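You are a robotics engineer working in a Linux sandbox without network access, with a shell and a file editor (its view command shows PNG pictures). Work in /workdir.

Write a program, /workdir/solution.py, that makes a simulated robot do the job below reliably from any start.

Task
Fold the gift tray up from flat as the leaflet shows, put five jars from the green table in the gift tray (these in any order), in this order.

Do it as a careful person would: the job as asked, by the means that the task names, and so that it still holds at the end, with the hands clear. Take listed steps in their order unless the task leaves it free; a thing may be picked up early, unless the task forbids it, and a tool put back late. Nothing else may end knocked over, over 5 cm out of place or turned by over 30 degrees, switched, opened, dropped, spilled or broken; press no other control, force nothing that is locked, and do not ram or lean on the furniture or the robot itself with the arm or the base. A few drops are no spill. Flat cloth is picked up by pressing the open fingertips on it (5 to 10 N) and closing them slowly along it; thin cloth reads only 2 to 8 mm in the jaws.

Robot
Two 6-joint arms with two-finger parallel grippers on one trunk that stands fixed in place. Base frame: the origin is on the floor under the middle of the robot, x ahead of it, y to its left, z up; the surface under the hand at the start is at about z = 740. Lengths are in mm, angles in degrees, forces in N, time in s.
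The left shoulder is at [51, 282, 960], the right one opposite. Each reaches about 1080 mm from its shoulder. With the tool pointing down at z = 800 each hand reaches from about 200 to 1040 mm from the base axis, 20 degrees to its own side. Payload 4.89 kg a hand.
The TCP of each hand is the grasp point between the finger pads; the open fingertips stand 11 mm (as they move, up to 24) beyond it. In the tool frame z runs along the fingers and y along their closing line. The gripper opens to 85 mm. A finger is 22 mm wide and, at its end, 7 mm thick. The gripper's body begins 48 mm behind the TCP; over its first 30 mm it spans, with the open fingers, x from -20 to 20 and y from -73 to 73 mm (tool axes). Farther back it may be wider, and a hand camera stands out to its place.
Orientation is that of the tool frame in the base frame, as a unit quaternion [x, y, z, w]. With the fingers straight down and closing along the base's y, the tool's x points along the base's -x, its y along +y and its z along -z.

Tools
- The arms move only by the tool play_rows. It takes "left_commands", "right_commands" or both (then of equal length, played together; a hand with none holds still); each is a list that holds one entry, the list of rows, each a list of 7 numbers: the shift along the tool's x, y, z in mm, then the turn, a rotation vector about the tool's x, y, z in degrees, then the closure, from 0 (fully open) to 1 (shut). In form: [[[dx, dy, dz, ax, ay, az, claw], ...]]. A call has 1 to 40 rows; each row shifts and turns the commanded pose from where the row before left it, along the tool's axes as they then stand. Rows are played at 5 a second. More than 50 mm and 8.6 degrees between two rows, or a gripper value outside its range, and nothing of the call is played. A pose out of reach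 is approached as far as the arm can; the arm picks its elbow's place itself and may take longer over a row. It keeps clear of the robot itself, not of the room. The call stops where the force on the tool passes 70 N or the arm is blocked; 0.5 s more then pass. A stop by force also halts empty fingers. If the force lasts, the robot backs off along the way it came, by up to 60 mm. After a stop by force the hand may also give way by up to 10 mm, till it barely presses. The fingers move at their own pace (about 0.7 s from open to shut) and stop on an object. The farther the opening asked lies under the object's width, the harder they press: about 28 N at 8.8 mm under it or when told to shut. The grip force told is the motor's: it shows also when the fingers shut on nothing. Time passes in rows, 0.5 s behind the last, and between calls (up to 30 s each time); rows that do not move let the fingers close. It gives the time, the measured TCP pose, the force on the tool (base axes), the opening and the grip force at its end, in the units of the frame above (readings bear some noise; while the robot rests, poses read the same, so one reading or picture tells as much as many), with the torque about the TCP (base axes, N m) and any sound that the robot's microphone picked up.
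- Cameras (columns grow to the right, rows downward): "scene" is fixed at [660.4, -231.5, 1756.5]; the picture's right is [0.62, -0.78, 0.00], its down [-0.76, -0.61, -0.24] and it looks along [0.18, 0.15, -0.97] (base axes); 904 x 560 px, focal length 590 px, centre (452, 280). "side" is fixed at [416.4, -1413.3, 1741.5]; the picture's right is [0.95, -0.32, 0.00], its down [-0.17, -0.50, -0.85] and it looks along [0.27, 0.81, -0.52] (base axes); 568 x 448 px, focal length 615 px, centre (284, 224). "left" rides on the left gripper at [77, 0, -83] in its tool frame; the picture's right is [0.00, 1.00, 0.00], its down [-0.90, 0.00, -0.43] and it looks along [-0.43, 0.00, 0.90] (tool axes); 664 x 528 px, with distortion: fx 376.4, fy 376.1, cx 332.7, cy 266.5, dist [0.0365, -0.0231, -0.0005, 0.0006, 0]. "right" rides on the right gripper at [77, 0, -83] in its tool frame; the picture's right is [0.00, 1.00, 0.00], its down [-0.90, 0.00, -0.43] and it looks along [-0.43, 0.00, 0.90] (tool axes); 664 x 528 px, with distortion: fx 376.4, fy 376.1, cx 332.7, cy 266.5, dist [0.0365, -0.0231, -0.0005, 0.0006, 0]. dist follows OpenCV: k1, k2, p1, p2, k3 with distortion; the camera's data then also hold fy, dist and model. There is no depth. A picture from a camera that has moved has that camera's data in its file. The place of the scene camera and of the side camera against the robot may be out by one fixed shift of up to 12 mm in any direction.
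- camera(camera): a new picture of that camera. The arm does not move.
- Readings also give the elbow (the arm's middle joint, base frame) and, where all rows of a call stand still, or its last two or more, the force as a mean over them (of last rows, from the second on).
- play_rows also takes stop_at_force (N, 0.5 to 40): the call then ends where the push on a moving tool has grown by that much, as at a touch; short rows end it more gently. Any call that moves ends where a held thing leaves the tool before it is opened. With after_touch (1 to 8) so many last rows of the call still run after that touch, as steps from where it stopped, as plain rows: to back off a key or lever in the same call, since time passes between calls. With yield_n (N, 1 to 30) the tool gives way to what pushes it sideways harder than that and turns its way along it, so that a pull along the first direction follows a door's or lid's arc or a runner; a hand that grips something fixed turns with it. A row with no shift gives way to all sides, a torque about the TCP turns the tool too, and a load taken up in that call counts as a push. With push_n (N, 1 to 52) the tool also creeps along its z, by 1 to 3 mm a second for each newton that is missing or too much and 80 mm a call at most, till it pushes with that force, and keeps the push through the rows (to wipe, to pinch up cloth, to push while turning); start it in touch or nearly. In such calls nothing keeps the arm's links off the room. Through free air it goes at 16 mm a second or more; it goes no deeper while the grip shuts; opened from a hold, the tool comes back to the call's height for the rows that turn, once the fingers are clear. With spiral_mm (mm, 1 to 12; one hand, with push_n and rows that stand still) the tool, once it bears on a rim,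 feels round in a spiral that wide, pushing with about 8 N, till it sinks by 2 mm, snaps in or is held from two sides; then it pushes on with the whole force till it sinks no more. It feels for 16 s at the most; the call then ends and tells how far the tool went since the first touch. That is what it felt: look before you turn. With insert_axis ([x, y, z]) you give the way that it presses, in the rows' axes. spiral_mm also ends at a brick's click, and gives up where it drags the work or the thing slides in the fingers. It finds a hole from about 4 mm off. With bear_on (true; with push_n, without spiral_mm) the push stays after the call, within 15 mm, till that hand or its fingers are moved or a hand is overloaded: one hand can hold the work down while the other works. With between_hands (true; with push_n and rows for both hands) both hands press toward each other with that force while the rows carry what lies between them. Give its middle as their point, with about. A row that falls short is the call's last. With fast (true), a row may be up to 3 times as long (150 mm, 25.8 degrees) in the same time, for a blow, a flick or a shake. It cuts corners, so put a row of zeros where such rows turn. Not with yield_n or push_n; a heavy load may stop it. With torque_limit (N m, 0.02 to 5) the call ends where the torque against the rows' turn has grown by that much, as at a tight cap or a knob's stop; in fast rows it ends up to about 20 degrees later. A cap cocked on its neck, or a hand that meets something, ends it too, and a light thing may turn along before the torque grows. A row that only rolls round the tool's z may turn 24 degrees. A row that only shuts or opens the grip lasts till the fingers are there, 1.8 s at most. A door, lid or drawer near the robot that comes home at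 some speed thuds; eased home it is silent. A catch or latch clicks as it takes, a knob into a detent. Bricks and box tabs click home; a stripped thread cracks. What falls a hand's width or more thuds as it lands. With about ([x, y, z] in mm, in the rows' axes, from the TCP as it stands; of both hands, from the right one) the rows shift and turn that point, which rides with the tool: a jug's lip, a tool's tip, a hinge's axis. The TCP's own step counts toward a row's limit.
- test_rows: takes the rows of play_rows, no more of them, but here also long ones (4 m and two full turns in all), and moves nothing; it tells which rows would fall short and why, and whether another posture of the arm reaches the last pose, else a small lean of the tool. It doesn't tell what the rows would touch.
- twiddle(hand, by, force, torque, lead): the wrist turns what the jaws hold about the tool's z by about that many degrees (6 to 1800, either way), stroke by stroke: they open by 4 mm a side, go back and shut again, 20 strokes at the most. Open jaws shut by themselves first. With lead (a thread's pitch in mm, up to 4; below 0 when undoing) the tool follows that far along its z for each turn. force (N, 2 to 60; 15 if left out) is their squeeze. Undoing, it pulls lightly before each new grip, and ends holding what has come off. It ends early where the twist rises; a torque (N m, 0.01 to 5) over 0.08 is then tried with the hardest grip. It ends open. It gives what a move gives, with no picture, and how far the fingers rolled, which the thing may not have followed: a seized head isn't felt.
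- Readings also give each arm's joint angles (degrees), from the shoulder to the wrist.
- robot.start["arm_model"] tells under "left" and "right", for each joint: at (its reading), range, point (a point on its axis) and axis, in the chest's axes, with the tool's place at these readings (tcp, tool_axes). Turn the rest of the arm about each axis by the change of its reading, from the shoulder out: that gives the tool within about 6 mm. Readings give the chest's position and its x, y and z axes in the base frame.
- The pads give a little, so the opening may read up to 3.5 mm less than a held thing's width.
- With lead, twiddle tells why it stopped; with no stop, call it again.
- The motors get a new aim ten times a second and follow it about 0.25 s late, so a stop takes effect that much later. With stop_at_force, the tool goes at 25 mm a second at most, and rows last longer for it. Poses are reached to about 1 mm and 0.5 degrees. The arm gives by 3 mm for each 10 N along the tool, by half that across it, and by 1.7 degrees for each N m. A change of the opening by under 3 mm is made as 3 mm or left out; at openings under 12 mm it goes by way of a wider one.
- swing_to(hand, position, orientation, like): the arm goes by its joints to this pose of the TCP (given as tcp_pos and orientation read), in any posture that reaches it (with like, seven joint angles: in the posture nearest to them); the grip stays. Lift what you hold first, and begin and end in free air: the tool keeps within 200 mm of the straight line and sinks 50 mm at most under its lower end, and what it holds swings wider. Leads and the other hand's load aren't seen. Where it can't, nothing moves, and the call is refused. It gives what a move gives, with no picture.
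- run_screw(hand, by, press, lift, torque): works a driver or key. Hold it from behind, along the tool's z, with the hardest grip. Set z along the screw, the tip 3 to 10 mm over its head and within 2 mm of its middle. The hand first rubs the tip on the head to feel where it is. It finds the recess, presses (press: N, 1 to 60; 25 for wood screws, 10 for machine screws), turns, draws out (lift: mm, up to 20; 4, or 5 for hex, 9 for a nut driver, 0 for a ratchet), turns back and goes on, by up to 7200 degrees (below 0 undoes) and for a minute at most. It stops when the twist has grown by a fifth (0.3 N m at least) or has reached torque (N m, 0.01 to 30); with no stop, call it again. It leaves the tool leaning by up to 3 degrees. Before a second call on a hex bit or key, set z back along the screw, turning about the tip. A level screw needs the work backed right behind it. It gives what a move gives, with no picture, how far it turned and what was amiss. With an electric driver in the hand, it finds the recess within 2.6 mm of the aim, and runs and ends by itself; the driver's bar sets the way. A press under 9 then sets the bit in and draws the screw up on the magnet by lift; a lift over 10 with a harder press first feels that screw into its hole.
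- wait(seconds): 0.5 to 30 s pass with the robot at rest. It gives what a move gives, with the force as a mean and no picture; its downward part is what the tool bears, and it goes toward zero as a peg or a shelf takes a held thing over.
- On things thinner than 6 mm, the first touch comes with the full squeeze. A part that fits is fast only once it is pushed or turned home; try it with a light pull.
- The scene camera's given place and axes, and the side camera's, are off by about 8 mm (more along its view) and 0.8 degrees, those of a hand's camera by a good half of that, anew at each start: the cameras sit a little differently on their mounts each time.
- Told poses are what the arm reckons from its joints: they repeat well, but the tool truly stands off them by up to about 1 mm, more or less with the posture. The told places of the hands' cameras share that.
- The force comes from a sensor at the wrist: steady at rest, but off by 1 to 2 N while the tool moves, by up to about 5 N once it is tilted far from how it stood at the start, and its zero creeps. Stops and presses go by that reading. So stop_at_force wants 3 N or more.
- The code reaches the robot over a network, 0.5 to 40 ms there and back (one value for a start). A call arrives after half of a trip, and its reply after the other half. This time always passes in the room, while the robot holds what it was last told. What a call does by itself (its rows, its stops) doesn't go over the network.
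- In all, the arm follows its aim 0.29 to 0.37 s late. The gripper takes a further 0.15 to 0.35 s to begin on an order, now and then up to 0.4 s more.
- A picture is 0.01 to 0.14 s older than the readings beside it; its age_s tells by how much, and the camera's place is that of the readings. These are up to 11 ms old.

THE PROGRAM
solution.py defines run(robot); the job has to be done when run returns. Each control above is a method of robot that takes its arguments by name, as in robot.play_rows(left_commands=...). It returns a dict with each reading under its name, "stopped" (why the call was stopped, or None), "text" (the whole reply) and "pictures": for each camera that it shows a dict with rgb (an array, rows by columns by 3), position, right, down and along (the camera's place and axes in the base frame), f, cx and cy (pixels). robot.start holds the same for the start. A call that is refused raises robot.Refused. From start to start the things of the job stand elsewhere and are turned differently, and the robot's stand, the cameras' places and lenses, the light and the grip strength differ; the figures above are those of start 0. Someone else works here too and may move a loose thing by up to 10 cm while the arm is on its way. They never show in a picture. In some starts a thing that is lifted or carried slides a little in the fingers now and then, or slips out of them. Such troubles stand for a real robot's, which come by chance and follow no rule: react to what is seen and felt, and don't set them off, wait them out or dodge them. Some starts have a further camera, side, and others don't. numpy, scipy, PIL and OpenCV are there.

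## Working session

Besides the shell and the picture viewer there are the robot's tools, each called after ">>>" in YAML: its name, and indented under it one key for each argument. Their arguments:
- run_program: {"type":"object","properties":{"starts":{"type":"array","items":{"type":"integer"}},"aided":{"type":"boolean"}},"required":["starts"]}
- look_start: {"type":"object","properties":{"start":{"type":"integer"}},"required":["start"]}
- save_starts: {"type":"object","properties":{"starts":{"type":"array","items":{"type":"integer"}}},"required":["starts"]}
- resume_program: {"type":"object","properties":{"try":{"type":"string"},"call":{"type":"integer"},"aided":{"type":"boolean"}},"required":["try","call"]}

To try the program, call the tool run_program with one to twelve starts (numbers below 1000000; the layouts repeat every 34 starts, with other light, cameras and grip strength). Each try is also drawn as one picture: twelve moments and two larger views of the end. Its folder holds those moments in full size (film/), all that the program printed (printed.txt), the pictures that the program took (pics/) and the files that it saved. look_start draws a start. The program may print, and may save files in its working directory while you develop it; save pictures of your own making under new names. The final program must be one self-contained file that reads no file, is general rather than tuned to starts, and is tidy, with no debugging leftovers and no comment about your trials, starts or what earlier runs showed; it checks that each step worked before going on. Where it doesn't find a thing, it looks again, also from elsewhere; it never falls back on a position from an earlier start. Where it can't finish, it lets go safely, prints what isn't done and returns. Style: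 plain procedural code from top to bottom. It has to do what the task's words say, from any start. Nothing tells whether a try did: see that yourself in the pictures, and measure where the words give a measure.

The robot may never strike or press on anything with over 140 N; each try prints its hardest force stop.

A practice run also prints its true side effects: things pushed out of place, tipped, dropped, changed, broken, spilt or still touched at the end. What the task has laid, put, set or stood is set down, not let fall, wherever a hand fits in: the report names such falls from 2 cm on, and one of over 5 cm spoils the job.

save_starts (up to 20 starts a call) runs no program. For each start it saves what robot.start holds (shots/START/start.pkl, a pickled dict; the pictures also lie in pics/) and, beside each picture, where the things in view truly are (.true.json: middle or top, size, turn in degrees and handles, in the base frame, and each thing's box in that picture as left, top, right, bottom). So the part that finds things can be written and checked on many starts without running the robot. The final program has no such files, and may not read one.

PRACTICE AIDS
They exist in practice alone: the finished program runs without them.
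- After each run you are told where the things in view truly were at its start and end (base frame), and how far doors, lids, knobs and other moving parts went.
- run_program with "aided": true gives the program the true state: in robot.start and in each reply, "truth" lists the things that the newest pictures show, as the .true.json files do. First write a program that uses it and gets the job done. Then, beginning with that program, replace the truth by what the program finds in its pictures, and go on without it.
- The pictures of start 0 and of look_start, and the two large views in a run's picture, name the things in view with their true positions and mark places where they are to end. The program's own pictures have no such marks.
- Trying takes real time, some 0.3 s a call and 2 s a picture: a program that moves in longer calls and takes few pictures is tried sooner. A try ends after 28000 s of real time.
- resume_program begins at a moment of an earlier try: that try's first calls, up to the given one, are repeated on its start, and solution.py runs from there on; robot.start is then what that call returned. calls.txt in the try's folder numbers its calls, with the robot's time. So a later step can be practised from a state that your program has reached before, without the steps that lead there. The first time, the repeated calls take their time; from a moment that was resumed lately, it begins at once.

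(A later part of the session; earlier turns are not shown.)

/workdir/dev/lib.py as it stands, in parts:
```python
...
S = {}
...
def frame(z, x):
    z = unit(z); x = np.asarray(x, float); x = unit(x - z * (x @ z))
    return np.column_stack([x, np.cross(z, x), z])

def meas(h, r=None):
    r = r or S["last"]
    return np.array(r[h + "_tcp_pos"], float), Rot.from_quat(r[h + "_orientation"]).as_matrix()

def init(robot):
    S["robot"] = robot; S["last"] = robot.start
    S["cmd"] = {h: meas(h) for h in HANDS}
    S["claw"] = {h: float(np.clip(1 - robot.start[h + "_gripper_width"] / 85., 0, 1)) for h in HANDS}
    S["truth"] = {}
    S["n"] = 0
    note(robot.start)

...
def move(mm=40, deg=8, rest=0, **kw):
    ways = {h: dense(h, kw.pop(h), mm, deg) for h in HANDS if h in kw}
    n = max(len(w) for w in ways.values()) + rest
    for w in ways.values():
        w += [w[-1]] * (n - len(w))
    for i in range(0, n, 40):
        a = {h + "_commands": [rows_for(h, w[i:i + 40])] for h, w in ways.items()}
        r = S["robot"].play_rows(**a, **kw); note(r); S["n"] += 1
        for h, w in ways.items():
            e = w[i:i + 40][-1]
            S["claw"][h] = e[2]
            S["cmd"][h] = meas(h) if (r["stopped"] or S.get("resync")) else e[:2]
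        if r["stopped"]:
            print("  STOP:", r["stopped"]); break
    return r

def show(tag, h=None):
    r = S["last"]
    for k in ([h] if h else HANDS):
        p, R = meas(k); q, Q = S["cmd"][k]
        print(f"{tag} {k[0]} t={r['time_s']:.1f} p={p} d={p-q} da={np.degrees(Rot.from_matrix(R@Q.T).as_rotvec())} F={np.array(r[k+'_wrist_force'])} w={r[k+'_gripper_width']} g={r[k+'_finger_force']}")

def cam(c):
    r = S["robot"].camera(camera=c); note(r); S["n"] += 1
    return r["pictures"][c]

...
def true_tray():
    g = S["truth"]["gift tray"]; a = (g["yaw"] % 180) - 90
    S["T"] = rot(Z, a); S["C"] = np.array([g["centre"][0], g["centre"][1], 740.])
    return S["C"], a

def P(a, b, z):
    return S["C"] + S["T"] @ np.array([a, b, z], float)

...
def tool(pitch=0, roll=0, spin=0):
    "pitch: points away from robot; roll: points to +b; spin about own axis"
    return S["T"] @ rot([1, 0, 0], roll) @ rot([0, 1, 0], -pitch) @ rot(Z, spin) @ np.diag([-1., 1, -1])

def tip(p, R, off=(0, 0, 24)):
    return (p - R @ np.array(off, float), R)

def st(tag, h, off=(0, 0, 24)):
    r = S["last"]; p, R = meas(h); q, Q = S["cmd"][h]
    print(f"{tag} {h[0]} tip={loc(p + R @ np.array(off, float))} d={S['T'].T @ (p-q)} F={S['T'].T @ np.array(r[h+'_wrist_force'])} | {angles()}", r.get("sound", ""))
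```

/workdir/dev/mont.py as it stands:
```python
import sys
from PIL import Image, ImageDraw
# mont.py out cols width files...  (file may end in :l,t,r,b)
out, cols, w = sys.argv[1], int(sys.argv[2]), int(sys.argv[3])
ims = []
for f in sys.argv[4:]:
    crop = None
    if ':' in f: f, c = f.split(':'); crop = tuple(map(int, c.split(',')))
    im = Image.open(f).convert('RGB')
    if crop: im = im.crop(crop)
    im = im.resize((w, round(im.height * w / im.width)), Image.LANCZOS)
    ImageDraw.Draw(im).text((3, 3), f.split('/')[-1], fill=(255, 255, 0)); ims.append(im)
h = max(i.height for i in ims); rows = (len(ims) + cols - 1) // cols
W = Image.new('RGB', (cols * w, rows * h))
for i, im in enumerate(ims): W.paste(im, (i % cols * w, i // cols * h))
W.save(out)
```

>>> run_program:
  starts: [14]
  aided: true

```text
start 14: the program ran to its end; ended at 35 s after 23 calls; force stops 0; side effects: gift tray is still touched; picture: runs/004_start14/film.png
truly, at the start (base frame, mm): gift tray middle [810.0, -1.0, 741.0], turned 97.0 degrees; jar middle [890.0, 307.0, 769.0], turned -118.0 degrees; gift tray inside top [806.0, -1.0, 743.0], turned 97.0 degrees; jar middle [948.0, -398.0, 769.0], turned -76.0 degrees; jar middle [816.0, -327.0, 769.0], turned -86.0 degrees; jar middle [1055.0, 264.0, 769.0], turned -55.0 degrees; jar middle [797.0, 270.0, 769.0], turned -99.0 degrees; gift tray right back ear middle [691.0, 136.0, 741.0], turned to 0.0 degrees (shut 90.0, open 0.0); gift tray right inner wall middle [786.0, 202.0, 741.0], turned to 0.0 degrees (shut 90.0, open 0.0); gift tray right wall top middle [790.0, 173.0, 741.0], turned to 0.0 degrees (shut 90.0, open 0.0); gift tray right outer wall middle [793.0, 143.0, 741.0], turned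 to 0.0 degrees (shut 90.0, open 0.0); gift tray back wall middle [708.0, -13.0, 741.0], turned to 0.0 degrees (shut 90.0, open 0.0); gift tray right front ear middle [894.0, 160.0, 741.0], turned to 0.0 degrees (shut 90.0, open 0.0)
truly, at the end (base frame, mm): gift tray middle [814.0, -4.0, 741.0], turned 97.0 degrees; jar middle [890.0, 307.0, 769.0], turned -118.0 degrees; gift tray inside top [810.0, -4.0, 743.0], turned 97.0 degrees; jar middle [948.0, -398.0, 769.0], turned -76.0 degrees; jar middle [816.0, -327.0, 769.0], turned -86.0 degrees; jar middle [1055.0, 264.0, 769.0], turned -55.0 degrees; jar middle [797.0, 270.0, 769.0], turned -99.0 degrees; gift tray right outer wall middle [797.0, 140.0, 742.0], turned to 0.0 degrees (shut 90.0, open 0.0); gift tray back wall middle [712.0, -16.0, 742.0], turned to 0.0 degrees (shut 90.0, open 0.0); gift tray right wall top middle [794.0, 170.0, 742.0], turned to -0.0 degrees (shut 90.0, open 0.0); gift tray left back ear middle [730.0, -164.0, 742.0], turned to 0.0 degrees (shut 90.0, open 0.0); gift tray right back ear middle [696.0, 133.0, 742.0], turned to 0.0 degrees (shut 90.0, open 0.0); gift tray right inner wall middle [790.0, 199.0, 742.0], turned to -0.0 degrees (shut 90.0, open 0.0); gift tray right front ear middle [898.0, 156.0, 742.0], turned to 0.0 degrees (shut 90.0, open 0.0); gift tray front wall middle [917.0, 8.0, 742.0], turned to 0.0 degrees (shut 90.0, open 0.0); gift tray left outer wall middle [831.0, -148.0, 742.0], turned to 0.0 degrees (shut 90.0, open 0.0)
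truly, parts that move: gift tray right back ear turns from 90 (shut) to 0 (open) degrees: 0 at the start, 0 to 0 on the way, 0 at the end; gift tray right inner wall turns from 90 (shut) to 0 (open) degrees: 0 at the start, 0 to 0 on the way, -0 at the end; gift tray right wall top turns from 90 (shut) to 0 (open) degrees: 0 at the start, 0 to 0 on the way, -0 at the end; gift tray right outer wall turns from 90 (shut) to 0 (open) degrees: 0 at the start, 0 to 0 on the way, 0 at the end; gift tray back wall turns from 90 (shut) to 0 (open) degrees: 0 at the start, 0 to 0 on the way, 0 at the end; gift tray right front ear turns from 90 (shut) to 0 (open) degrees: 0 at the start, 0 to 0 on the way, 0 at the end; gift tray left back ear turns from 90 (shut) to 0 (open) degrees: 0 at the start, 0 to 0 on the way, 0 at the end; gift tray front wall turns from 90 (shut) to 0 (open) degrees: 0 at the start, 0 to 0 on the way, 0 at the end
0 riw=0 row=0 rwt=0 
+1 r tip=[-149.9  -69.9    0.8] d=[ 0.2 -0.  -0.2] F=[-0.3 -0.4  0.6] | bw=0 fw=0 lbe=0 low=0 rbe=0 rfe=0 riw=0 row=0 rwt=0 
+2 r tip=[-149.9  -69.9    1.8] d=[ 0.2 -0.  -0.2] F=[-0.4 -0.5  0.5] | bw=0 fw=0 lbe=0 low=0 rbe=0 rfe=0 riw=0 row=0 rwt=0 
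time_s: 17.7
left_tcp_pos: [799.5, 81.1, 766.9]
left_orientation: [-0.085, 0.964, -0.207, 0.142]
left_wrist_force: [-5.8, 1.5, 14.1]
left_mean force: [-4.33, 0.55, 9.21]
left_still pressing with: 15
left_wrist_torque: [-0.01, -0.06, 0.1]
left_gripper_width: 0.0
left_finger_force: 27.6
left_joint ang
hold l tip=[ 5.8 72.9  5.9] d=[ 5.8 -7.  -9.1] F=[-5.6  2.2 14.1] | bw=0 fw=0 lbe=0 low=0 rbe=0 rfe=0 riw=-0 row=0 rwt=-0 
a-143 r tip=[-143.7  -69.7    1.2] d=[-0.7  0.2  0. ] F=[-0.5  0.1  0.3] | bw=0 fw=0 lbe=0 low=0 rbe=0 rfe=0 riw=-0 row=0 rwt=-0 
a-142 r tip=[-142.6  -69.4    1. ] d=[-0.6  0.5 -0.2] F=[-0.6 -0.   0. ] | bw=0 fw=0 lbe=0 low=0 rbe=0 rfe=0 riw=-0 row=0 rwt=-0 
a-141 r tip=[-142.1  -69.4    1.3] d=[-1.1  0.5  0.1] F=[-0.6 -0.1  0.2] | bw=0 fw=0 lbe=0 low=0 rbe=0 rfe=0 riw=-0 row=0 rwt=-0 
a-140 r tip=[-140.4  -69.4    1.3] d=[-0.4  0.5  0.1] F=[-0.6  0.1  0.4] | bw=0 fw=0 lbe=0 low=0 rbe=0 rfe=0 riw=-0 row=0 rwt=-0 
a-139 r tip=[-139.1  -70.1    1.4] d=[-0.1 -0.3  0.2] F=[-0.7  0.3  0.3] | bw=0 fw=0 lbe=0 low=0 rbe=0 rfe=0 riw=-0 row=0 rwt=-0 
a-138 r tip=[-138.6  -70.1    1.6] d=[-0.6 -0.2  0.4] F=[-0.7  0.5  0.2] | bw=0 fw=0 lbe=0 low=0 rbe=0 rfe=0 riw=-0 row=0 rwt=-0 
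z3 r tip=[-137.8  -70.2    3.1] d=[ 0.2 -0.3  0.1] F=[-0.2  0.1  0.1] | bw=0 fw=0 lbe=0 low=0 rbe=0 rfe=0 riw=-0 row=0 rwt=-0 
z5 r tip=[-138.3  -70.1    4.6] d=[-0.4 -0.3 -0.4] F=[-0.2  0.2  0. ] | bw=0 fw=0 lbe=0 low=0 rbe=0 rfe=0 riw=-0 row=0 rwt=-0 
z8 r tip=[-137.7  -70.2    8.2] d=[-0.2 -0.3  0.2] F=[-0.2  0.   0.2] | bw=0 fw=0 lbe=0 low=0 rbe=0 rfe=0 riw=-0 row=0 rwt=-0 
z12 r tip=[-137.3  -70.1   12.1] d=[-0.4 -0.3  0.1] F=[-0.4  0.1  0. ] | bw=0 fw=0 lbe=0 low=0 rbe=0 rfe=0 riw=-0 row=0 rwt=-0 
z16 r tip=[-136.3  -70.    15.8] d=[-0.4 -0.1 -0.2] F=[-0.3 -0.1 -0.1] | bw=0 fw=0 lbe=0 low=0 rbe=0 rfe=0 riw=-0 row=0 rwt=-0 
z20 r tip=[-134.5  -69.9   20.3] d=[-0.  -0.   0.3] F=[ 0.1 -0.2 -0.2] | bw=0 fw=0 lbe=0 low=0 rbe=0 rfe=0 riw=-0 row=0 rwt=-0 
hold l tip=[ 6.1 72.7  5.9] d=[ 6.  -7.3 -9.1] F=[-4.6  1.3 13.8] | bw=0 fw=0 lbe=0 low=0 rbe=0 rfe=0 riw=-0 row=0 rwt=-0 
{'name': 'gift tray', 'centre': [814.0, -4.0, 741.0], 'size': [236.0, 153.0, 3.0], 'yaw': 97.0, 'tilt': 0, 'foot_top_z': [740.0, 743.0]}
```

```bash
cd /workdir && head -8 runs/004_start14/printed.txt | cut -c1-150; cat > dev/e2.py <<'EOF'

def run(robot):
    init(robot); print(true_tray())
    L = tool(15, -25); R = tool(0, 0)
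    move(left=[(*tip(P(0, 80, 60), L), 1)], right=[(*tip(P(-150, -70, 60), R), 1)], rest=3)
    cam("scene")
    move(left=[tip(P(0, 80, 12), L)], right=[tip(P(-146, -70, 10), R)], rest=2)
    move(right=[tip(P(-146, -70, 0.7), R)], rest=2); st("low", "right")
    move(left=[tip(P(0, 80, -5), L)], mm=1, stop_at_force=4); st("touch", "left")
    p = S["cmd"]["left"][0]
    for k in (1, 3, 5):
        move(left=[(p - k * Z, None)], rest=3); st("hold", "left")
    for a in [-142, -141, -140, -139, -138]:
        move(right=[tip(P(a, -70, 0.7), R)], rest=3); st(f"a{a}", "right")
        F = S["T"].T @ S["last"]["right_wrist_force"]
        if F[0] < -4: break
    a0 = a
    for z in [3, 5, 8, 12, 16, 20]:
        a = a0 + 53.5 - np.sqrt(53.5 ** 2 - z ** 2)
        move(right=[tip(P(a, -70, z), R)], rest=3); st(f"z{z}", "right")
    st("hold", "left")
    cam("side"); cam("right"); print(S["truth"]["gift tray"])
EOF
cat dev/lib.py dev/e2.py > solution.py
```

```text
(array([810.,  -1., 740.]), 7.0)
a l t=4.5 p=[792.7  88.2 820.9] d=[-0.2  0.8 -0.1] da=[ 0.2 -0.1  0. ] F=[-0.5 -2.4 -3.8] w=0.0 g=27.3
a r t=4.5 p=[669.2 -88.2 824.2] d=[-0.4  0.6  0.2] da=[-0.2  0.1 -0. ] F=[ 0.  -0.3  0.4] w=0.0 g=27.8
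  STOP: stopped in row 14 (right hand): the force on the tool changed by as much as was asked; the commanded pose now lies on the row's line, as far a
touch r tip=[-150.1  -69.8    0. ] d=[0. 0. 0.] F=[-0.3 -0.3  1.1] | bw=0 fw=0 lbe=0 low=0 rbe=0 rfe=0 riw=0 row=0 rwt=0 
still r tip=[-150.1  -69.8    0. ] d=[0. 0. 0.] F=[-0.5 -0.3  0.6] | bw=0 fw=0 lbe=0 low=0 rbe=0 rfe=0 riw=0 row=0 rwt=0 
-1 r tip=[-150.1  -69.8    0. ] d=[0. 0. 1.] F=[-0.7 -0.3  3.1] | bw=0 fw=0 lbe=0 low=0 rbe=0 rfe=0 riw=0 row=0 rwt=0 
+1 r tip=[-149.9  -69.9    0.8] d=[ 0.2 -0.  -0.2] F=[-0.3 -0.4  0.6] | bw=0 fw=0 lbe=0 low=0 rbe=0 rfe=0 riw=0 row=0 rwt=0 
```

>>> run_program:
  starts: [14]
  aided: true

```text
start 14: the program ran to its end; ended at 30 s after 21 calls; force stops 0; side effects: gift tray is still touched; picture: runs/005_start14/film.png
truly, at the start (base frame, mm): gift tray middle [810.0, -1.0, 741.0], turned 97.0 degrees; jar middle [890.0, 307.0, 769.0], turned -118.0 degrees; gift tray inside top [806.0, -1.0, 743.0], turned 97.0 degrees; jar middle [948.0, -398.0, 769.0], turned -76.0 degrees; jar middle [816.0, -327.0, 769.0], turned -86.0 degrees; jar middle [1055.0, 264.0, 769.0], turned -55.0 degrees; jar middle [797.0, 270.0, 769.0], turned -99.0 degrees; gift tray right back ear middle [691.0, 136.0, 741.0], turned to 0.0 degrees (shut 90.0, open 0.0); gift tray right inner wall middle [786.0, 202.0, 741.0], turned to 0.0 degrees (shut 90.0, open 0.0); gift tray right wall top middle [790.0, 173.0, 741.0], turned to 0.0 degrees (shut 90.0, open 0.0); gift tray right outer wall middle [793.0, 143.0, 741.0], turned to 0.0 degrees (shut 90.0, open 0.0); gift tray back wall middle [708.0, -13.0, 741.0], turned to 0.0 degrees (shut 90.0, open 0.0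); gift tray right front ear middle [894.0, 160.0, 741.0], turned to 0.0 degrees (shut 90.0, open 0.0)
truly, at the end (base frame, mm): gift tray middle [812.0, 0.0, 741.0], turned 97.0 degrees; jar middle [890.0, 307.0, 769.0], turned -118.0 degrees; gift tray inside top [808.0, -1.0, 743.0], turned 97.0 degrees; jar middle [948.0, -398.0, 769.0], turned -76.0 degrees; jar middle [816.0, -327.0, 769.0], turned -86.0 degrees; jar middle [1055.0, 264.0, 769.0], turned -55.0 degrees; jar middle [797.0, 270.0, 769.0], turned -99.0 degrees; gift tray right outer wall middle [793.0, 144.0, 742.0], turned to 0.0 degrees (shut 90.0, open 0.0); gift tray back wall middle [709.0, -13.0, 742.0], turned to 0.1 degrees (shut 90.0, open 0.0); gift tray right wall top middle [789.0, 173.0, 742.0], turned to -0.0 degrees (shut 90.0, open 0.0); gift tray left back ear middle [730.0, -161.0, 742.0], turned to 0.0 degrees (shut 90.0, open 0.0); gift tray right back ear middle [691.0, 135.0, 742.0], turned to 0.0 degrees (shut 90.0, open 0.0); gift tray right inner wall middle [785.0, 203.0, 742.0], turned to -0.0 degrees (shut 90.0, open 0.0); gift tray right front ear middle [893.0, 161.0, 742.0], turned to 0.0 degrees (shut 90.0, open 0.0); gift tray front wall middle [914.0, 13.0, 742.0], turned to 0.0 degrees (shut 90.0, open 0.0); gift tray left outer wall middle [830.0, -144.0, 742.0], turned to 0.0 degrees (shut 90.0, open 0.0)
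truly, parts that move: gift tray right back ear turns from 90 (shut) to 0 (open) degrees: 0 at the start, 0 to 0 on the way, 0 at the end; gift tray right inner wall turns from 90 (shut) to 0 (open) degrees: 0 at the start, 0 to 0 on the way, -0 at the end; gift tray right wall top turns from 90 (shut) to 0 (open) degrees: 0 at the start, 0 to 0 on the way, -0 at the end; gift tray right outer wall turns from 90 (shut) to 0 (open) degrees: 0 at the start, 0 to 0 on the way, 0 at the end; gift tray back wall turns from 90 (shut) to 0 (open) degrees: 0 at the start, 0 to 0.1 on the way, 0.1 at the end; gift tray right front ear turns from 90 (shut) to 0 (open) degrees: 0 at the start, 0 to 0 on the way, 0 at the end; gift tray left back ear turns from 90 (shut) to 0 (open) degrees: 0 at the start, 0 to 0 on the way, 0 at the end; gift tray front wall turns from 90 (shut) to 0 (open) degrees: 0 at the start, 0 to 0 on the way, 0 at the end
(array([810.,  -1., 740.]), 7.0)
low r tip=[-145.9  -69.8    1.6] d=[0.2 0.1 0.9] F=[ 0.3 -0.2  0.4] | bw=0 fw=0 lbe=0 low=0 rbe=0 rfe=0 riw=0 row=0 rwt=0 
  STOP: stopped in row 10 (left hand): the force on the tool changed by as much as was asked; the commanded pose now lies on the row's line, as far along as the tool got
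touch l tip=[-0.1 80.4  7.1] d=[0. 0. 0.] F=[-0.4 -2.7 -2.4] | bw=-0 fw=-0 lbe=0 low=0 rbe=0 rfe=0 riw=-0 row=0 rwt=-0 
hold l tip=[-0.1 80.4  6.9] d=[0.  0.  0.8] F=[-0.6 -3.  -1.4] | bw=-0 fw=-0 lbe=-0 low=-0 rbe=0 rfe=0 riw=-0 row=0 rwt=-0 
hold l tip=[-0.1 80.5  6.2] d=[0.  0.1 2.1] F=[-0.9 -2.5  1.7] | bw=-0 fw=-0 lbe=-0 low=-0 rbe=0 rfe=0 riw=0 row=0 rwt=0 
hold l tip=[-0.1 80.6  5.9] d=[0.  0.2 3.8] F=[-1.7 -2.1  5.5] | bw=0 fw=-0 lbe=-0 low=-0 rbe=0 rfe=0 riw=0 row=0 rwt=0 
a-142 r tip=[-142.5  -69.8    1.8] d=[-0.4  0.1  1.1] F=[-0.2 -0.1  0. ] | bw=0 fw=-0 lbe=-0 low=-0 rbe=0 rfe=0 riw=-0 row=0 rwt=-0 
a-141 r tip=[-141.6  -70.     2.2] d=[-0.5 -0.1  1.5] F=[-0.6 -0.  -0.1] | bw=0 fw=-0 lbe=-0 low=-0 rbe=0 rfe=0 riw=-0 row=0 rwt=-0 
a-140 r tip=[-140.4  -69.9    1.7] d=[-0.3  0.1  1. ] F=[-2.   0.   0.1] | bw=0 fw=0 lbe=0 low=0 rbe=0 rfe=0 riw=-0 row=0 rwt=-0 
a-139 r tip=[-139.8  -69.9    1.9] d=[-0.7 -0.   1.2] F=[-1.8 -0.1  0. ] | bw=0 fw=0 lbe=0 low=0 rbe=0 rfe=0 riw=-0 row=0 rwt=-0 
a-138 r tip=[-138.1  -70.2    2.1] d=[ 0.  -0.2  1.4] F=[-2.1 -0.4 -0.2] | bw=0 fw=0 lbe=0 low=0 rbe=0 rfe=0 riw=-0 row=0 rwt=-0 
z3 r tip=[-138.3  -70.1    4.3] d=[-0.3 -0.2  1.3] F=[-0.2  0.4  0.1] | bw=0 fw=0 lbe=0 low=0 rbe=0 rfe=0 riw=-0 row=0 rwt=-0 
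z5 r tip=[-138.   -70.     6.4] d=[-0.1 -0.   1.4] F=[-0.2 -0.4 -0.2] | bw=0 fw=0 lbe=0 low=0 rbe=0 rfe=0 riw=-0 row=0 rwt=-0 
z8 r tip=[-138.   -70.     8.6] d=[-0.5 -0.   0.6] F=[-0.1  0.1 -0.5] | bw=0 fw=0 lbe=0 low=0 rbe=0 rfe=0 riw=-0 row=0 rwt=-0 
z12 r tip=[-136.5  -70.1   13.3] d=[ 0.3 -0.1  1.3] F=[-0.5  0.1 -0.1] | bw=0 fw=0 lbe=0 low=0 rbe=0 rfe=0 riw=-0 row=0 rwt=-0 
z16 r tip=[-135.4  -69.8   16.6] d=[0.2 0.2 0.6] F=[-0.3 -0.4 -0.3] | bw=0 fw=0 lbe=0 low=0 rbe=0 rfe=0 riw=-0 row=0 rwt=-0 
z20 r tip=[-134.2  -70.    21.1] d=[-0.  -0.1  1.1] F=[-0.4 -0.1 -0.2] | bw=0 fw=0 lbe=0 low=0 rbe=0 rfe=0 riw=-0 row=0 rwt=-0 
hold l tip=[ 0.3 80.8  5.9] d=[0.5 0.4 3.8] F=[-0.7 -1.9  5.7] | bw=0 fw=0 lbe=0 low=0 rbe=0 rfe=0 riw=-0 row=0 rwt=-0 
{'name': 'gift tray', 'centre': [812.0, 0.0, 741.0], 'size': [236.0, 153.0, 3.0], 'yaw': 97.0, 'tilt': 0, 'foot_top_z': [740.0, 743.0]}
```

```bash
cd /workdir && cat > dev/e2.py <<'EOF'
def sync(h):
    move(**{h: [(None, None)]}, rest=2); S["cmd"][h] = meas(h)

def run(robot):
    init(robot); print(true_tray())
    # side views of the left hand against the table
    move(left=[([720, 60, 830], frame([1, 0, 0], [0, -1, 0]), 1)], right=[([650, -420, 1000], None)], mm=45)
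    move(right=[([650, -20, 1040], frame([-0.3, 0.25, -1], [-1, 0, 0]))]); show("v1"); cam("right"); cam("scene")
    move(right=[([650, -420, 1000], tool())])
    move(left=[([720, 60, 850], frame([1, 0, 0], [0, 0, 1]), 1)]); show("v2"); cam("scene")
    move(right=[([650, -20, 1060], frame([-0.3, 0.25, -1], [-1, 0, 0]))]); cam("right")
    move(left=[(None, None, 0)], rest=5); cam("right")
    move(right=[([650, -420, 1000], tool())])
    L = tool(0, -20, -90); R = tool(0, 0)
    o = (0, 0, 11)
    move(left=[(*tip(P(0, 80, 100), L, o), 0)], right=[(*tip(P(-150, -70, 60), R), 1)], rest=3)
    cam("scene")
    move(left=[tip(P(0, 80, 15), L, o)], right=[tip(P(-146, -70, 10), R)], rest=2)
    sync("left"); sync("right")
    move(right=[tip(P(-146, -70, 0.7), R)], rest=2); st("low", "right")
    move(left=[tip(P(0, 80, -5), L, o)], mm=1, stop_at_force=4); st("touch", "left", o)
    p = S["cmd"]["left"][0]
    for k in (5, 10):
        move(left=[(p - k * Z, None)], rest=3); st("hold", "left", o)
    for a in [-142, -141, -140, -139, -138]:
        move(right=[tip(P(a, -70, 0.7), R)], rest=3); st(f"a{a}", "right")
        F = S["T"].T @ S["last"]["right_wrist_force"]
        if F[0] < -5: break
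    a0 = a
    for z in [3, 5, 8, 12, 16, 20]:
        a = a0 + 53.5 - np.sqrt(53.5 ** 2 - z ** 2)
        move(right=[tip(P(a, -70, z), R)], rest=3); st(f"z{z}", "right")
    st("hold", "left")
    cam("side"); cam("right"); print(S["truth"]["gift tray"])
EOF
sed -i 's/print("  STOP:", r\["stopped"\]); break/print("  STOP:", r["stopped"][:70]); break/' dev/lib.py
cat dev/lib.py dev/e2.py > solution.py
```

```text
(no output)
```

>>> run_program:
  starts: [14]
  aided: true

```text
start 14: the program ran to its end; ended at 56 s after 34 calls; force stops 0; side effects: none; picture: runs/006_start14/film.png
truly, at the start (base frame, mm): gift tray middle [810.0, -1.0, 741.0], turned 97.0 degrees; jar middle [890.0, 307.0, 769.0], turned -118.0 degrees; gift tray inside top [806.0, -1.0, 743.0], turned 97.0 degrees; jar middle [948.0, -398.0, 769.0], turned -76.0 degrees; jar middle [816.0, -327.0, 769.0], turned -86.0 degrees; jar middle [1055.0, 264.0, 769.0], turned -55.0 degrees; jar middle [797.0, 270.0, 769.0], turned -99.0 degrees; gift tray right back ear middle [691.0, 136.0, 741.0], turned to 0.0 degrees (shut 90.0, open 0.0); gift tray right inner wall middle [786.0, 202.0, 741.0], turned to 0.0 degrees (shut 90.0, open 0.0); gift tray right wall top middle [790.0, 173.0, 741.0], turned to 0.0 degrees (shut 90.0, open 0.0); gift tray right outer wall middle [793.0, 143.0, 741.0], turned to 0.0 degrees (shut 90.0, open 0.0); gift tray back wall middle [708.0, -13.0, 741.0], turned to 0.0 degrees (shut 90.0, open 0.0); gift tray right front ear middle [894.0, 160.0, 741.0], turned to 0.0 degrees (shut 90.0, open 0.0)
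truly, at the end (base frame, mm): gift tray middle [812.0, 0.0, 741.0], turned 97.0 degrees; jar middle [890.0, 307.0, 769.0], turned -118.0 degrees; gift tray inside top [808.0, -1.0, 743.0], turned 97.0 degrees; jar middle [948.0, -398.0, 769.0], turned -76.0 degrees; jar middle [816.0, -327.0, 769.0], turned -86.0 degrees; jar middle [1055.0, 264.0, 769.0], turned -55.0 degrees; jar middle [797.0, 270.0, 769.0], turned -99.0 degrees; gift tray back wall middle [709.0, -13.0, 741.0], turned to -0.0 degrees (shut 90.0, open 0.0); gift tray left back ear middle [729.0, -161.0, 742.0], turned to 0.0 degrees (shut 90.0, open 0.0); gift tray right back ear middle [692.0, 135.0, 741.0], turned to 0.0 degrees (shut 90.0, open 0.0); gift tray right outer wall middle [794.0, 144.0, 741.0], turned to 0.0 degrees (shut 90.0, open 0.0); gift tray right wall top middle [790.0, 173.0, 741.0], turned to -0.0 degrees (shut 90.0, open 0.0); gift tray left outer wall middle [830.0, -144.0, 742.0], turned to 0.0 degrees (shut 90.0, open 0.0); gift tray right inner wall middle [786.0, 203.0, 741.0], turned to -0.0 degrees (shut 90.0, open 0.0); gift tray left wall top middle [834.0, -174.0, 742.0], turned to -0.0 degrees (shut 90.0, open 0.0); gift tray left inner wall middle [837.0, -203.0, 742.0], turned to -0.0 degrees (shut 90.0, open 0.0)
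truly, parts that move: gift tray right back ear turns from 90 (shut) to 0 (open) degrees: 0 at the start, 0 to 0 on the way, 0 at the end; gift tray right inner wall turns from 90 (shut) to 0 (open) degrees: 0 at the start, 0 to 0 on the way, -0 at the end; gift tray right wall top turns from 90 (shut) to 0 (open) degrees: 0 at the start, 0 to 0 on the way, -0 at the end; gift tray right outer wall turns from 90 (shut) to 0 (open) degrees: 0 at the start, 0 to 0 on the way, 0 at the end; gift tray back wall turns from 90 (shut) to 0 (open) degrees: 0 at the start, 0 to 0 on the way, -0 at the end; gift tray right front ear turns from 90 (shut) to 0 (open) degrees: 0 at the start, 0 to 0 on the way, 0 at the end; gift tray front wall turns from 90 (shut) to 0 (open) degrees: 0 at the start, 0 to 0 on the way, 0 at the end; gift tray left back ear turns from 90 (shut) to 0 (open) degrees: 0 at the start, 0 to 0 on the way, 0 at the end
4.8  2.7 -6.2] w=0.0 g=28.4
v2 r t=12.7 p=[ 650.5 -419.4  999.2] d=[ 0.5  0.6 -0.8] da=[ 0.  -0.1 -0. ] F=[-0.1  0.4  0.4] w=85.1 g=0.1
  STOP: stopped in row 3 (left hand): the arm was blocked (forearm on somethin
low r tip=[-146.5  -69.3    0.6] d=[-0.5  0.6 -0.1] F=[-0.1 -0.4  0.3] | bw=0 lbe=0 liw=0 low=0 lwt=0 rbe=0 riw=0 row=0 rwt=0 
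  STOP: stopped in row 27 (left hand): the arm was blocked (forearm on somethi
touch l tip=[-66.4  76.2  99.6] d=[0. 0. 0.] F=[-4.1  4.2 -5.5] | bw=0 lbe=0 liw=0 low=0 lwt=0 rbe=0 riw=0 row=0 rwt=0 
hold l tip=[-66.1  76.3  94. ] d=[ 0.3  0.1 -0.6] F=[-4.2  3.8 -5.1] | bw=0 lbe=0 liw=0 low=0 lwt=0 rbe=0 riw=0 row=0 rwt=0 
hold l tip=[-66.3  76.4  89.6] d=[0.1 0.1 0. ] F=[-4.   4.1 -5.3] | bw=0 lbe=0 liw=0 low=0 lwt=0 rbe=0 riw=0 row=0 rwt=0 
a-142 r tip=[-142.4  -69.7    0.9] d=[-0.4  0.2  0.2] F=[-0.6 -0.2  0.1] | bw=0 lbe=0 liw=0 low=0 lwt=0 rbe=0 riw=0 row=0 rwt=0 
a-141 r tip=[-141.3  -69.9    0.8] d=[-0.3  0.1  0.1] F=[-0.8 -0.2  0. ] | bw=0 lbe=0 liw=0 low=0 lwt=0 rbe=0 riw=0 row=0 rwt=0 
a-140 r tip=[-140.6  -69.8    0.7] d=[-0.6  0.1  0. ] F=[-0.6 -0.2  0.3] | bw=-0 lbe=0 liw=-0 low=0 lwt=-0 rbe=0 riw=-0 row=0 rwt=-0 
a-139 r tip=[-139.5  -70.2    0.6] d=[-0.5 -0.2 -0.1] F=[-0.8 -0.1  0.2] | bw=-0 lbe=0 liw=-0 low=0 lwt=-0 rbe=0 riw=-0 row=0 rwt=-0 
a-138 r tip=[-138.6  -69.9    0.7] d=[-0.6  0.1  0. ] F=[-0.9 -0.1  0.1] | bw=-0 lbe=0 liw=-0 low=0 lwt=-0 rbe=0 riw=-0 row=0 rwt=-0 
z3 r tip=[-138.4  -70.     2.7] d=[-0.5 -0.1 -0.3] F=[-0.1  0.2  0.1] | bw=-0 lbe=0 liw=-0 low=0 lwt=-0 rbe=0 riw=-0 row=0 rwt=-0 
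z5 r tip=[-138.5  -70.     4.7] d=[-0.7 -0.  -0.3] F=[-0.2 -0.2 -0.1] | bw=-0 lbe=0 liw=-0 low=0 lwt=-0 rbe=0 riw=-0 row=0 rwt=-0 
z8 r tip=[-138.5  -70.     7.8] d=[-1.1 -0.  -0.2] F=[-0.3  0.2 -0.2] | bw=-0 lbe=0 liw=-0 low=0 lwt=-0 rbe=0 riw=-0 row=0 rwt=-0 
z12 r tip=[-137.4  -69.8   12.1] d=[-0.8  0.1  0.1] F=[-0.1 -0.5 -0.2] | bw=-0 lbe=0 liw=-0 low=0 lwt=-0 rbe=0 riw=-0 row=0 rwt=-0 
z16 r tip=[-136.2  -70.2   16.3] d=[-0.6 -0.2  0.3] F=[-0.2  0.2 -0.1] | bw=-0 lbe=0 liw=-0 low=0 lwt=-0 rbe=0 riw=-0 row=0 rwt=-0 
z20 r tip=[-135.1  -70.1   19.7] d=[-0.9 -0.2 -0.3] F=[-0.5  0.4  0. ] | bw=-0 lbe=0 liw=-0 low=0 lwt=-0 rbe=0 riw=-0 row=0 rwt=-0 
hold l tip=[-53.3  76.7  89.2] d=[0.1 0.1 0. ] F=[-4.   4.3 -5.4] | bw=-0 lbe=0 liw=-0 low=0 lwt=-0 rbe=0 riw=-0 row=0 rwt=-0 
{'name': 'gift tray', 'centre': [812.0, 0.0, 741.0], 'size': [236.0, 153.0, 3.0], 'yaw': 97.0, 'tilt': 0, 'foot_top_z': [740.0, 743.0]}
```

```bash
cd /workdir && P=runs/006_start14/pics; ls $P | grep png | tr '\n' ' '; head -5 runs/006_start14/printed.txt | cut -c1-170; python3 dev/mont.py v/a.png 2 700 $(ls $P/*png | grep -v 000_ | head -6)
```

```text
000_left.png 000_right.png 000_scene.png 000_side.png 004_right.png 005_scene.png 009_scene.png 011_right.png 014_right.png 017_scene.png 041_side.png 042_right.png (array([810.,  -1., 740.]), 7.0)
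v1 l t=6.6 p=[720.   60.8 830.1] d=[0.  0.8 0.1] da=[-0.1 -0.2  0.1] F=[-4.5  2.2 -6.4] w=0.0 g=28.1
v1 r t=6.6 p=[ 649.9  -19.6 1040.2] d=[-0.1  0.4  0.2] da=[-0.2  0.2  0. ] F=[-0.1 -0.1 -0.2] w=85.1 g=0.1
v2 l t=12.7 p=[720.   60.5 849.4] d=[ 0.   0.5 -0.6] da=[ 4.4 -0.4 -0. ] F=[-4.8  2.7 -6.2] w=0.0 g=28.4
v2 r t=12.7 p=[ 650.5 -419.4  999.2] d=[ 0.5  0.6 -0.8] da=[ 0.  -0.1 -0. ] F=[-0.1  0.4  0.4] w=85.1 g=0.1
```

View /workdir/v/a.png

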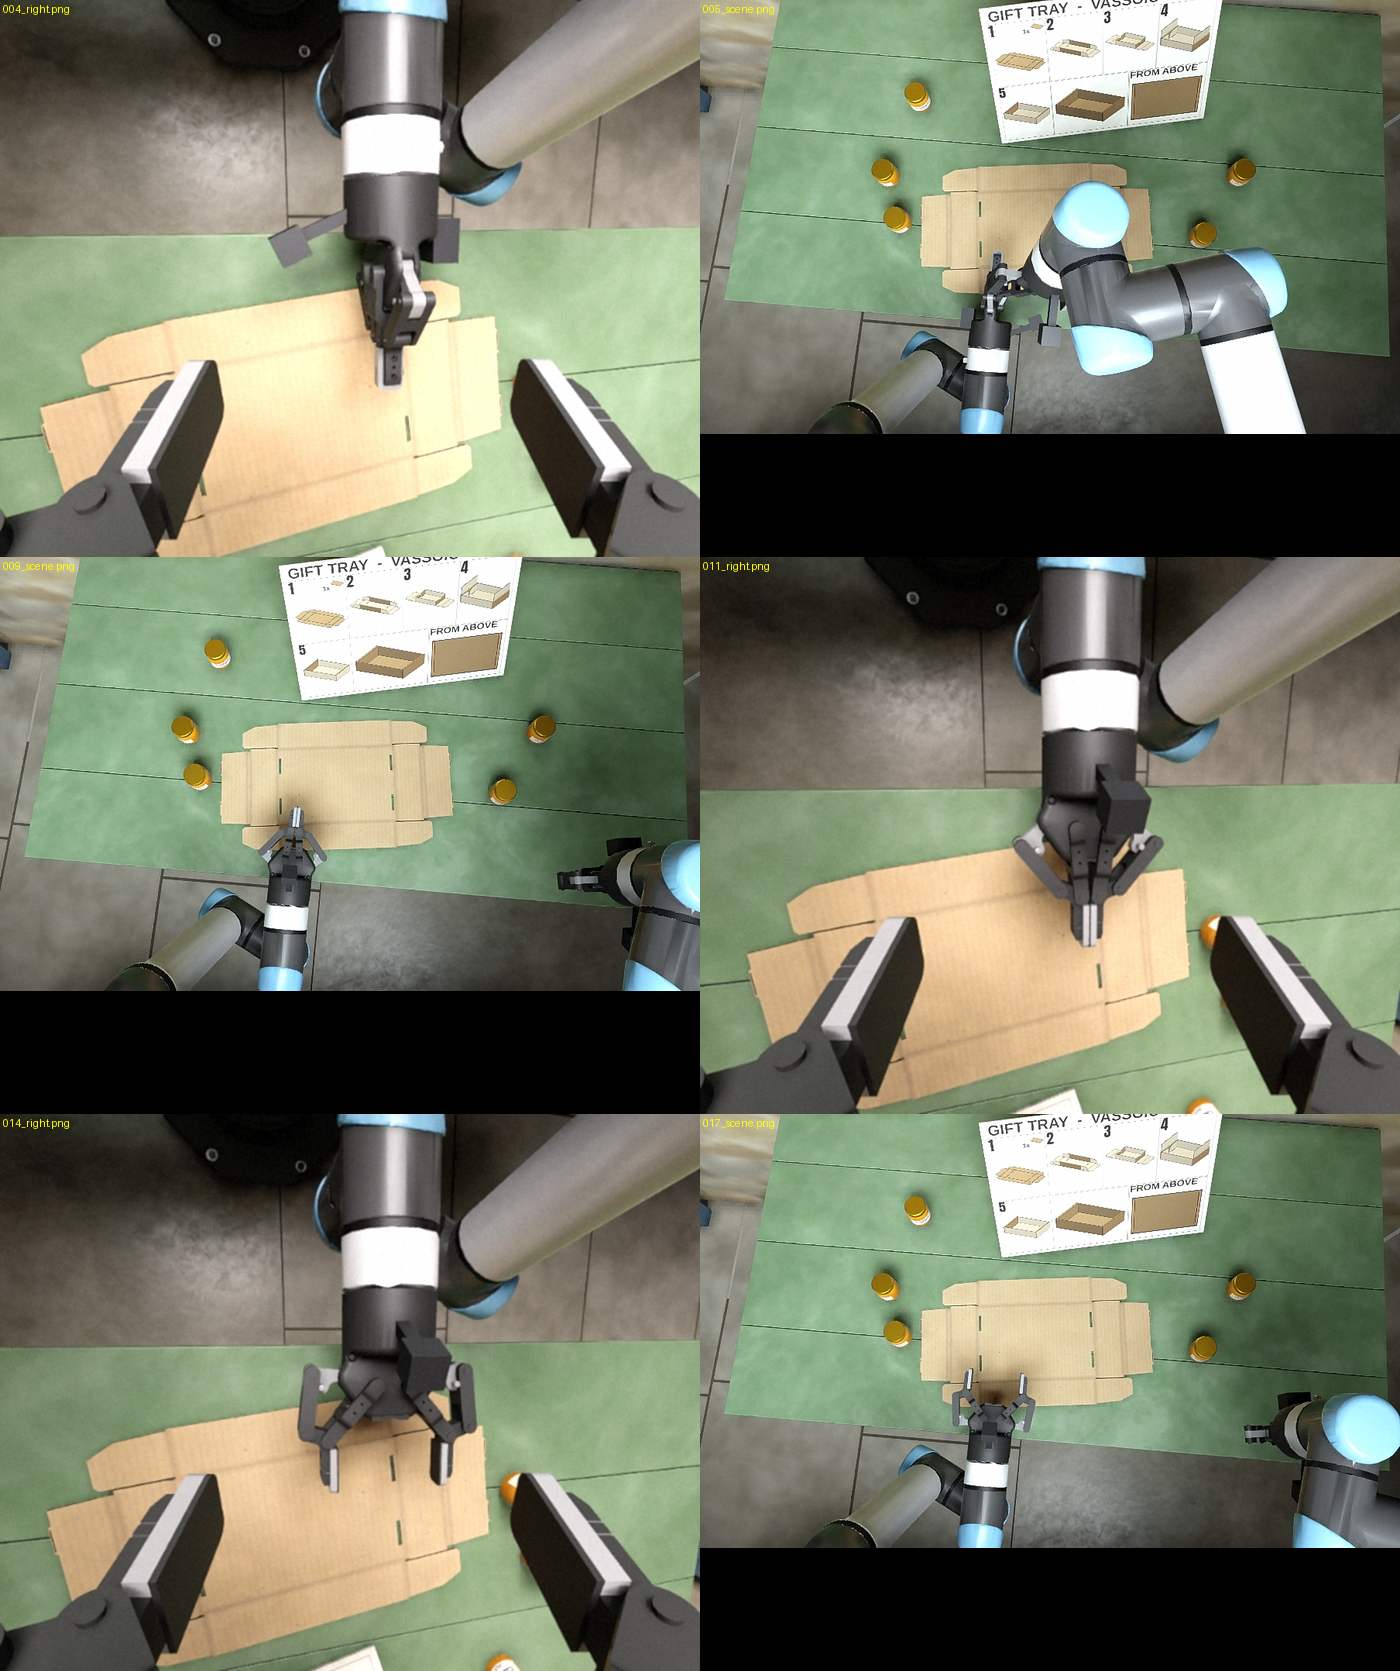

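```bash
cd /workdir
python3 - <<'EOF'
s=open('dev/e2.py').read()
a=s.index('    # side views'); b=s.index('    L = tool(0, -20, -90)')
s=s[:a]+s[b:]
open('dev/e2.py','w').write(s)
EOF
cat dev/lib.py dev/e2.py > solution.py
```

```text
(no output)
```

>>> run_program:
  starts: [14]
  aided: true

```text
start 14: the program ran to its end; ended at 32 s after 22 calls; force stops 0; side effects: gift tray is still touched; picture: runs/007_start14/film.png
truly, at the start (base frame, mm): gift tray middle [810.0, -1.0, 741.0], turned 97.0 degrees; jar middle [890.0, 307.0, 769.0], turned -118.0 degrees; gift tray inside top [806.0, -1.0, 743.0], turned 97.0 degrees; jar middle [948.0, -398.0, 769.0], turned -76.0 degrees; jar middle [816.0, -327.0, 769.0], turned -86.0 degrees; jar middle [1055.0, 264.0, 769.0], turned -55.0 degrees; jar middle [797.0, 270.0, 769.0], turned -99.0 degrees; gift tray right back ear middle [691.0, 136.0, 741.0], turned to 0.0 degrees (shut 90.0, open 0.0); gift tray right inner wall middle [786.0, 202.0, 741.0], turned to 0.0 degrees (shut 90.0, open 0.0); gift tray right wall top middle [790.0, 173.0, 741.0], turned to 0.0 degrees (shut 90.0, open 0.0); gift tray right outer wall middle [793.0, 143.0, 741.0], turned to 0.0 degrees (shut 90.0, open 0.0); gift tray back wall middle [708.0, -13.0, 741.0], turned to 0.0 degrees (shut 90.0, open 0.0); gift tray right front ear middle [894.0, 160.0, 741.0], turned to 0.0 degrees (shut 90.0, open 0.0)
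truly, at the end (base frame, mm): gift tray middle [811.0, 0.0, 741.0], turned 97.0 degrees; jar middle [890.0, 307.0, 769.0], turned -118.0 degrees; gift tray inside top [807.0, -1.0, 743.0], turned 97.0 degrees; jar middle [948.0, -398.0, 769.0], turned -76.0 degrees; jar middle [816.0, -327.0, 769.0], turned -86.0 degrees; jar middle [1055.0, 264.0, 769.0], turned -55.0 degrees; jar middle [797.0, 270.0, 769.0], turned -99.0 degrees; gift tray right outer wall middle [793.0, 143.0, 742.0], turned to 0.0 degrees (shut 90.0, open 0.0); gift tray back wall middle [709.0, -13.0, 742.0], turned to 0.3 degrees (shut 90.0, open 0.0); gift tray right wall top middle [790.0, 173.0, 742.0], turned to -0.0 degrees (shut 90.0, open 0.0); gift tray left back ear middle [728.0, -161.0, 742.0], turned to 0.0 degrees (shut 90.0, open 0.0); gift tray right inner wall middle [786.0, 202.0, 742.0], turned to -0.0 degrees (shut 90.0, open 0.0); gift tray right back ear middle [692.0, 135.0, 742.0], turned to 0.0 degrees (shut 90.0, open 0.0); gift tray right front ear middle [894.0, 160.0, 742.0], turned to 0.0 degrees (shut 90.0, open 0.0); gift tray front wall middle [913.0, 12.0, 742.0], turned to 0.0 degrees (shut 90.0, open 0.0); gift tray left outer wall middle [829.0, -144.0, 742.0], turned to 0.0 degrees (shut 90.0, open 0.0)
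truly, parts that move: gift tray right back ear turns from 90 (shut) to 0 (open) degrees: 0 at the start, 0 to 0 on the way, 0 at the end; gift tray right inner wall turns from 90 (shut) to 0 (open) degrees: 0 at the start, 0 to 0 on the way, -0 at the end; gift tray right wall top turns from 90 (shut) to 0 (open) degrees: 0 at the start, 0 to 0 on the way, -0 at the end; gift tray right outer wall turns from 90 (shut) to 0 (open) degrees: 0 at the start, 0 to 0 on the way, 0 at the end; gift tray back wall turns from 90 (shut) to 0 (open) degrees: 0 at the start, 0 to 0.3 on the way, 0.3 at the end; gift tray right front ear turns from 90 (shut) to 0 (open) degrees: 0 at the start, 0 to 0 on the way, 0 at the end; gift tray left back ear turns from 90 (shut) to 0 (open) degrees: 0 at the start, 0 to 0 on the way, 0 at the end; gift tray front wall turns from 90 (shut) to 0 (open) degrees: 0 at the start, 0 to 0 on the way, 0 at the end
(array([810.,  -1., 740.]), 7.0)
low r tip=[-146.6  -69.8    1.1] d=[-0.6  0.1  0.4] F=[-0.1 -0.4  0.4] | bw=0 fw=0 lbe=0 low=0 rbe=0 rfe=0 riw=0 row=0 rwt=0 
  STOP: stopped in row 14 (left hand): the force on the tool changed by as muc
touch l tip=[ 0.5 80.4  6.8] d=[0. 0. 0.] F=[ 0.2 -2.6 -1.5] | bw=-0 fw=0 lbe=0 low=0 rbe=0 rfe=0 riw=-0 row=0 rwt=-0 
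hold l tip=[ 0.5 80.3  6.4] d=[-0.  -0.1  4.6] F=[-2.8 -2.   7.1] | bw=-0 fw=0 lbe=0 low=0 rbe=0 rfe=0 riw=-0 row=0 rwt=-0 
hold l tip=[ 0.7 80.3  6.3] d=[ 0.2 -0.1  9.5] F=[-5.5 -1.3 17.2] | bw=0 fw=0 lbe=0 low=0 rbe=0 rfe=0 riw=-0 row=0 rwt=-0 
a-142 r tip=[-142.5  -69.7    1.4] d=[-0.6  0.3  0.7] F=[-0.3 -0.1  0.5] | bw=0 fw=0 lbe=0 low=0 rbe=0 rfe=0 riw=-0 row=0 rwt=-0 
a-141 r tip=[-142.   -69.8    1.7] d=[-1.1  0.2  1. ] F=[0.  0.1 0.4] | bw=0 fw=0 lbe=0 low=0 rbe=0 rfe=0 riw=-0 row=0 rwt=-0 
a-140 r tip=[-141.1  -69.8    1.8] d=[-1.2  0.2  1.1] F=[-0.5  0.2  0.2] | bw=0 fw=0 lbe=0 low=0 rbe=0 rfe=0 riw=-0 row=0 rwt=-0 
a-139 r tip=[-140.5  -69.9    1.8] d=[-1.5  0.1  1.1] F=[-2.5  0.1  0.5] | bw=0 fw=0 lbe=0 low=0 rbe=0 rfe=0 riw=-0 row=0 rwt=-0 
a-138 r tip=[-139.3  -69.8    1.3] d=[-1.3  0.1  0.6] F=[-4.  -0.   0.7] | bw=0 fw=0 lbe=0 low=0 rbe=0 rfe=0 riw=-0 row=0 rwt=-0 
z3 r tip=[-138.8  -69.9    3.5] d=[-0.9  0.1  0.5] F=[-0.5 -0.   0. ] | bw=0 fw=0 lbe=0 low=0 rbe=0 rfe=0 riw=-0 row=0 rwt=-0 
z5 r tip=[-138.8  -69.7    6. ] d=[-1.1  0.3  1. ] F=[-0.5  0.3 -0.1] | bw=0 fw=0 lbe=0 low=0 rbe=0 rfe=0 riw=-0 row=0 rwt=-0 
z8 r tip=[-138.3  -69.8    8.4] d=[-0.9  0.1  0.4] F=[0. 0. 0.] | bw=0 fw=0 lbe=0 low=0 rbe=0 rfe=0 riw=-0 row=0 rwt=-0 
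z12 r tip=[-137.6  -69.9   13. ] d=[-1.   0.1  1. ] F=[-0.4 -0.1 -0.1] | bw=0 fw=0 lbe=0 low=0 rbe=0 rfe=0 riw=-0 row=0 rwt=-0 
z16 r tip=[-136.6  -69.9   16.5] d=[-1.1  0.   0.5] F=[-0.4 -0.1 -0.2] | bw=0 fw=0 lbe=0 low=0 rbe=0 rfe=0 riw=-0 row=0 rwt=-0 
z20 r tip=[-134.8  -69.9   21. ] d=[-0.7  0.   1. ] F=[-0.4  0.1  0. ] | bw=0 fw=0 lbe=0 low=0 rbe=0 rfe=0 riw=-0 row=0 rwt=-0 
hold l tip=[ 1.4 75.8 -6.1] d=[ 0.9 -0.1  9.3] F=[-1.  -2.6 16.4] | bw=0 fw=0 lbe=0 low=0 rbe=0 rfe=0 riw=-0 row=0 rwt=-0 
{'name': 'gift tray', 'centre': [811.0, 0.0, 741.0], 'size': [236.0, 153.0, 3.0], 'yaw': 97.0, 'tilt': 0, 'foot_top_z': [740.0, 743.0]}
```

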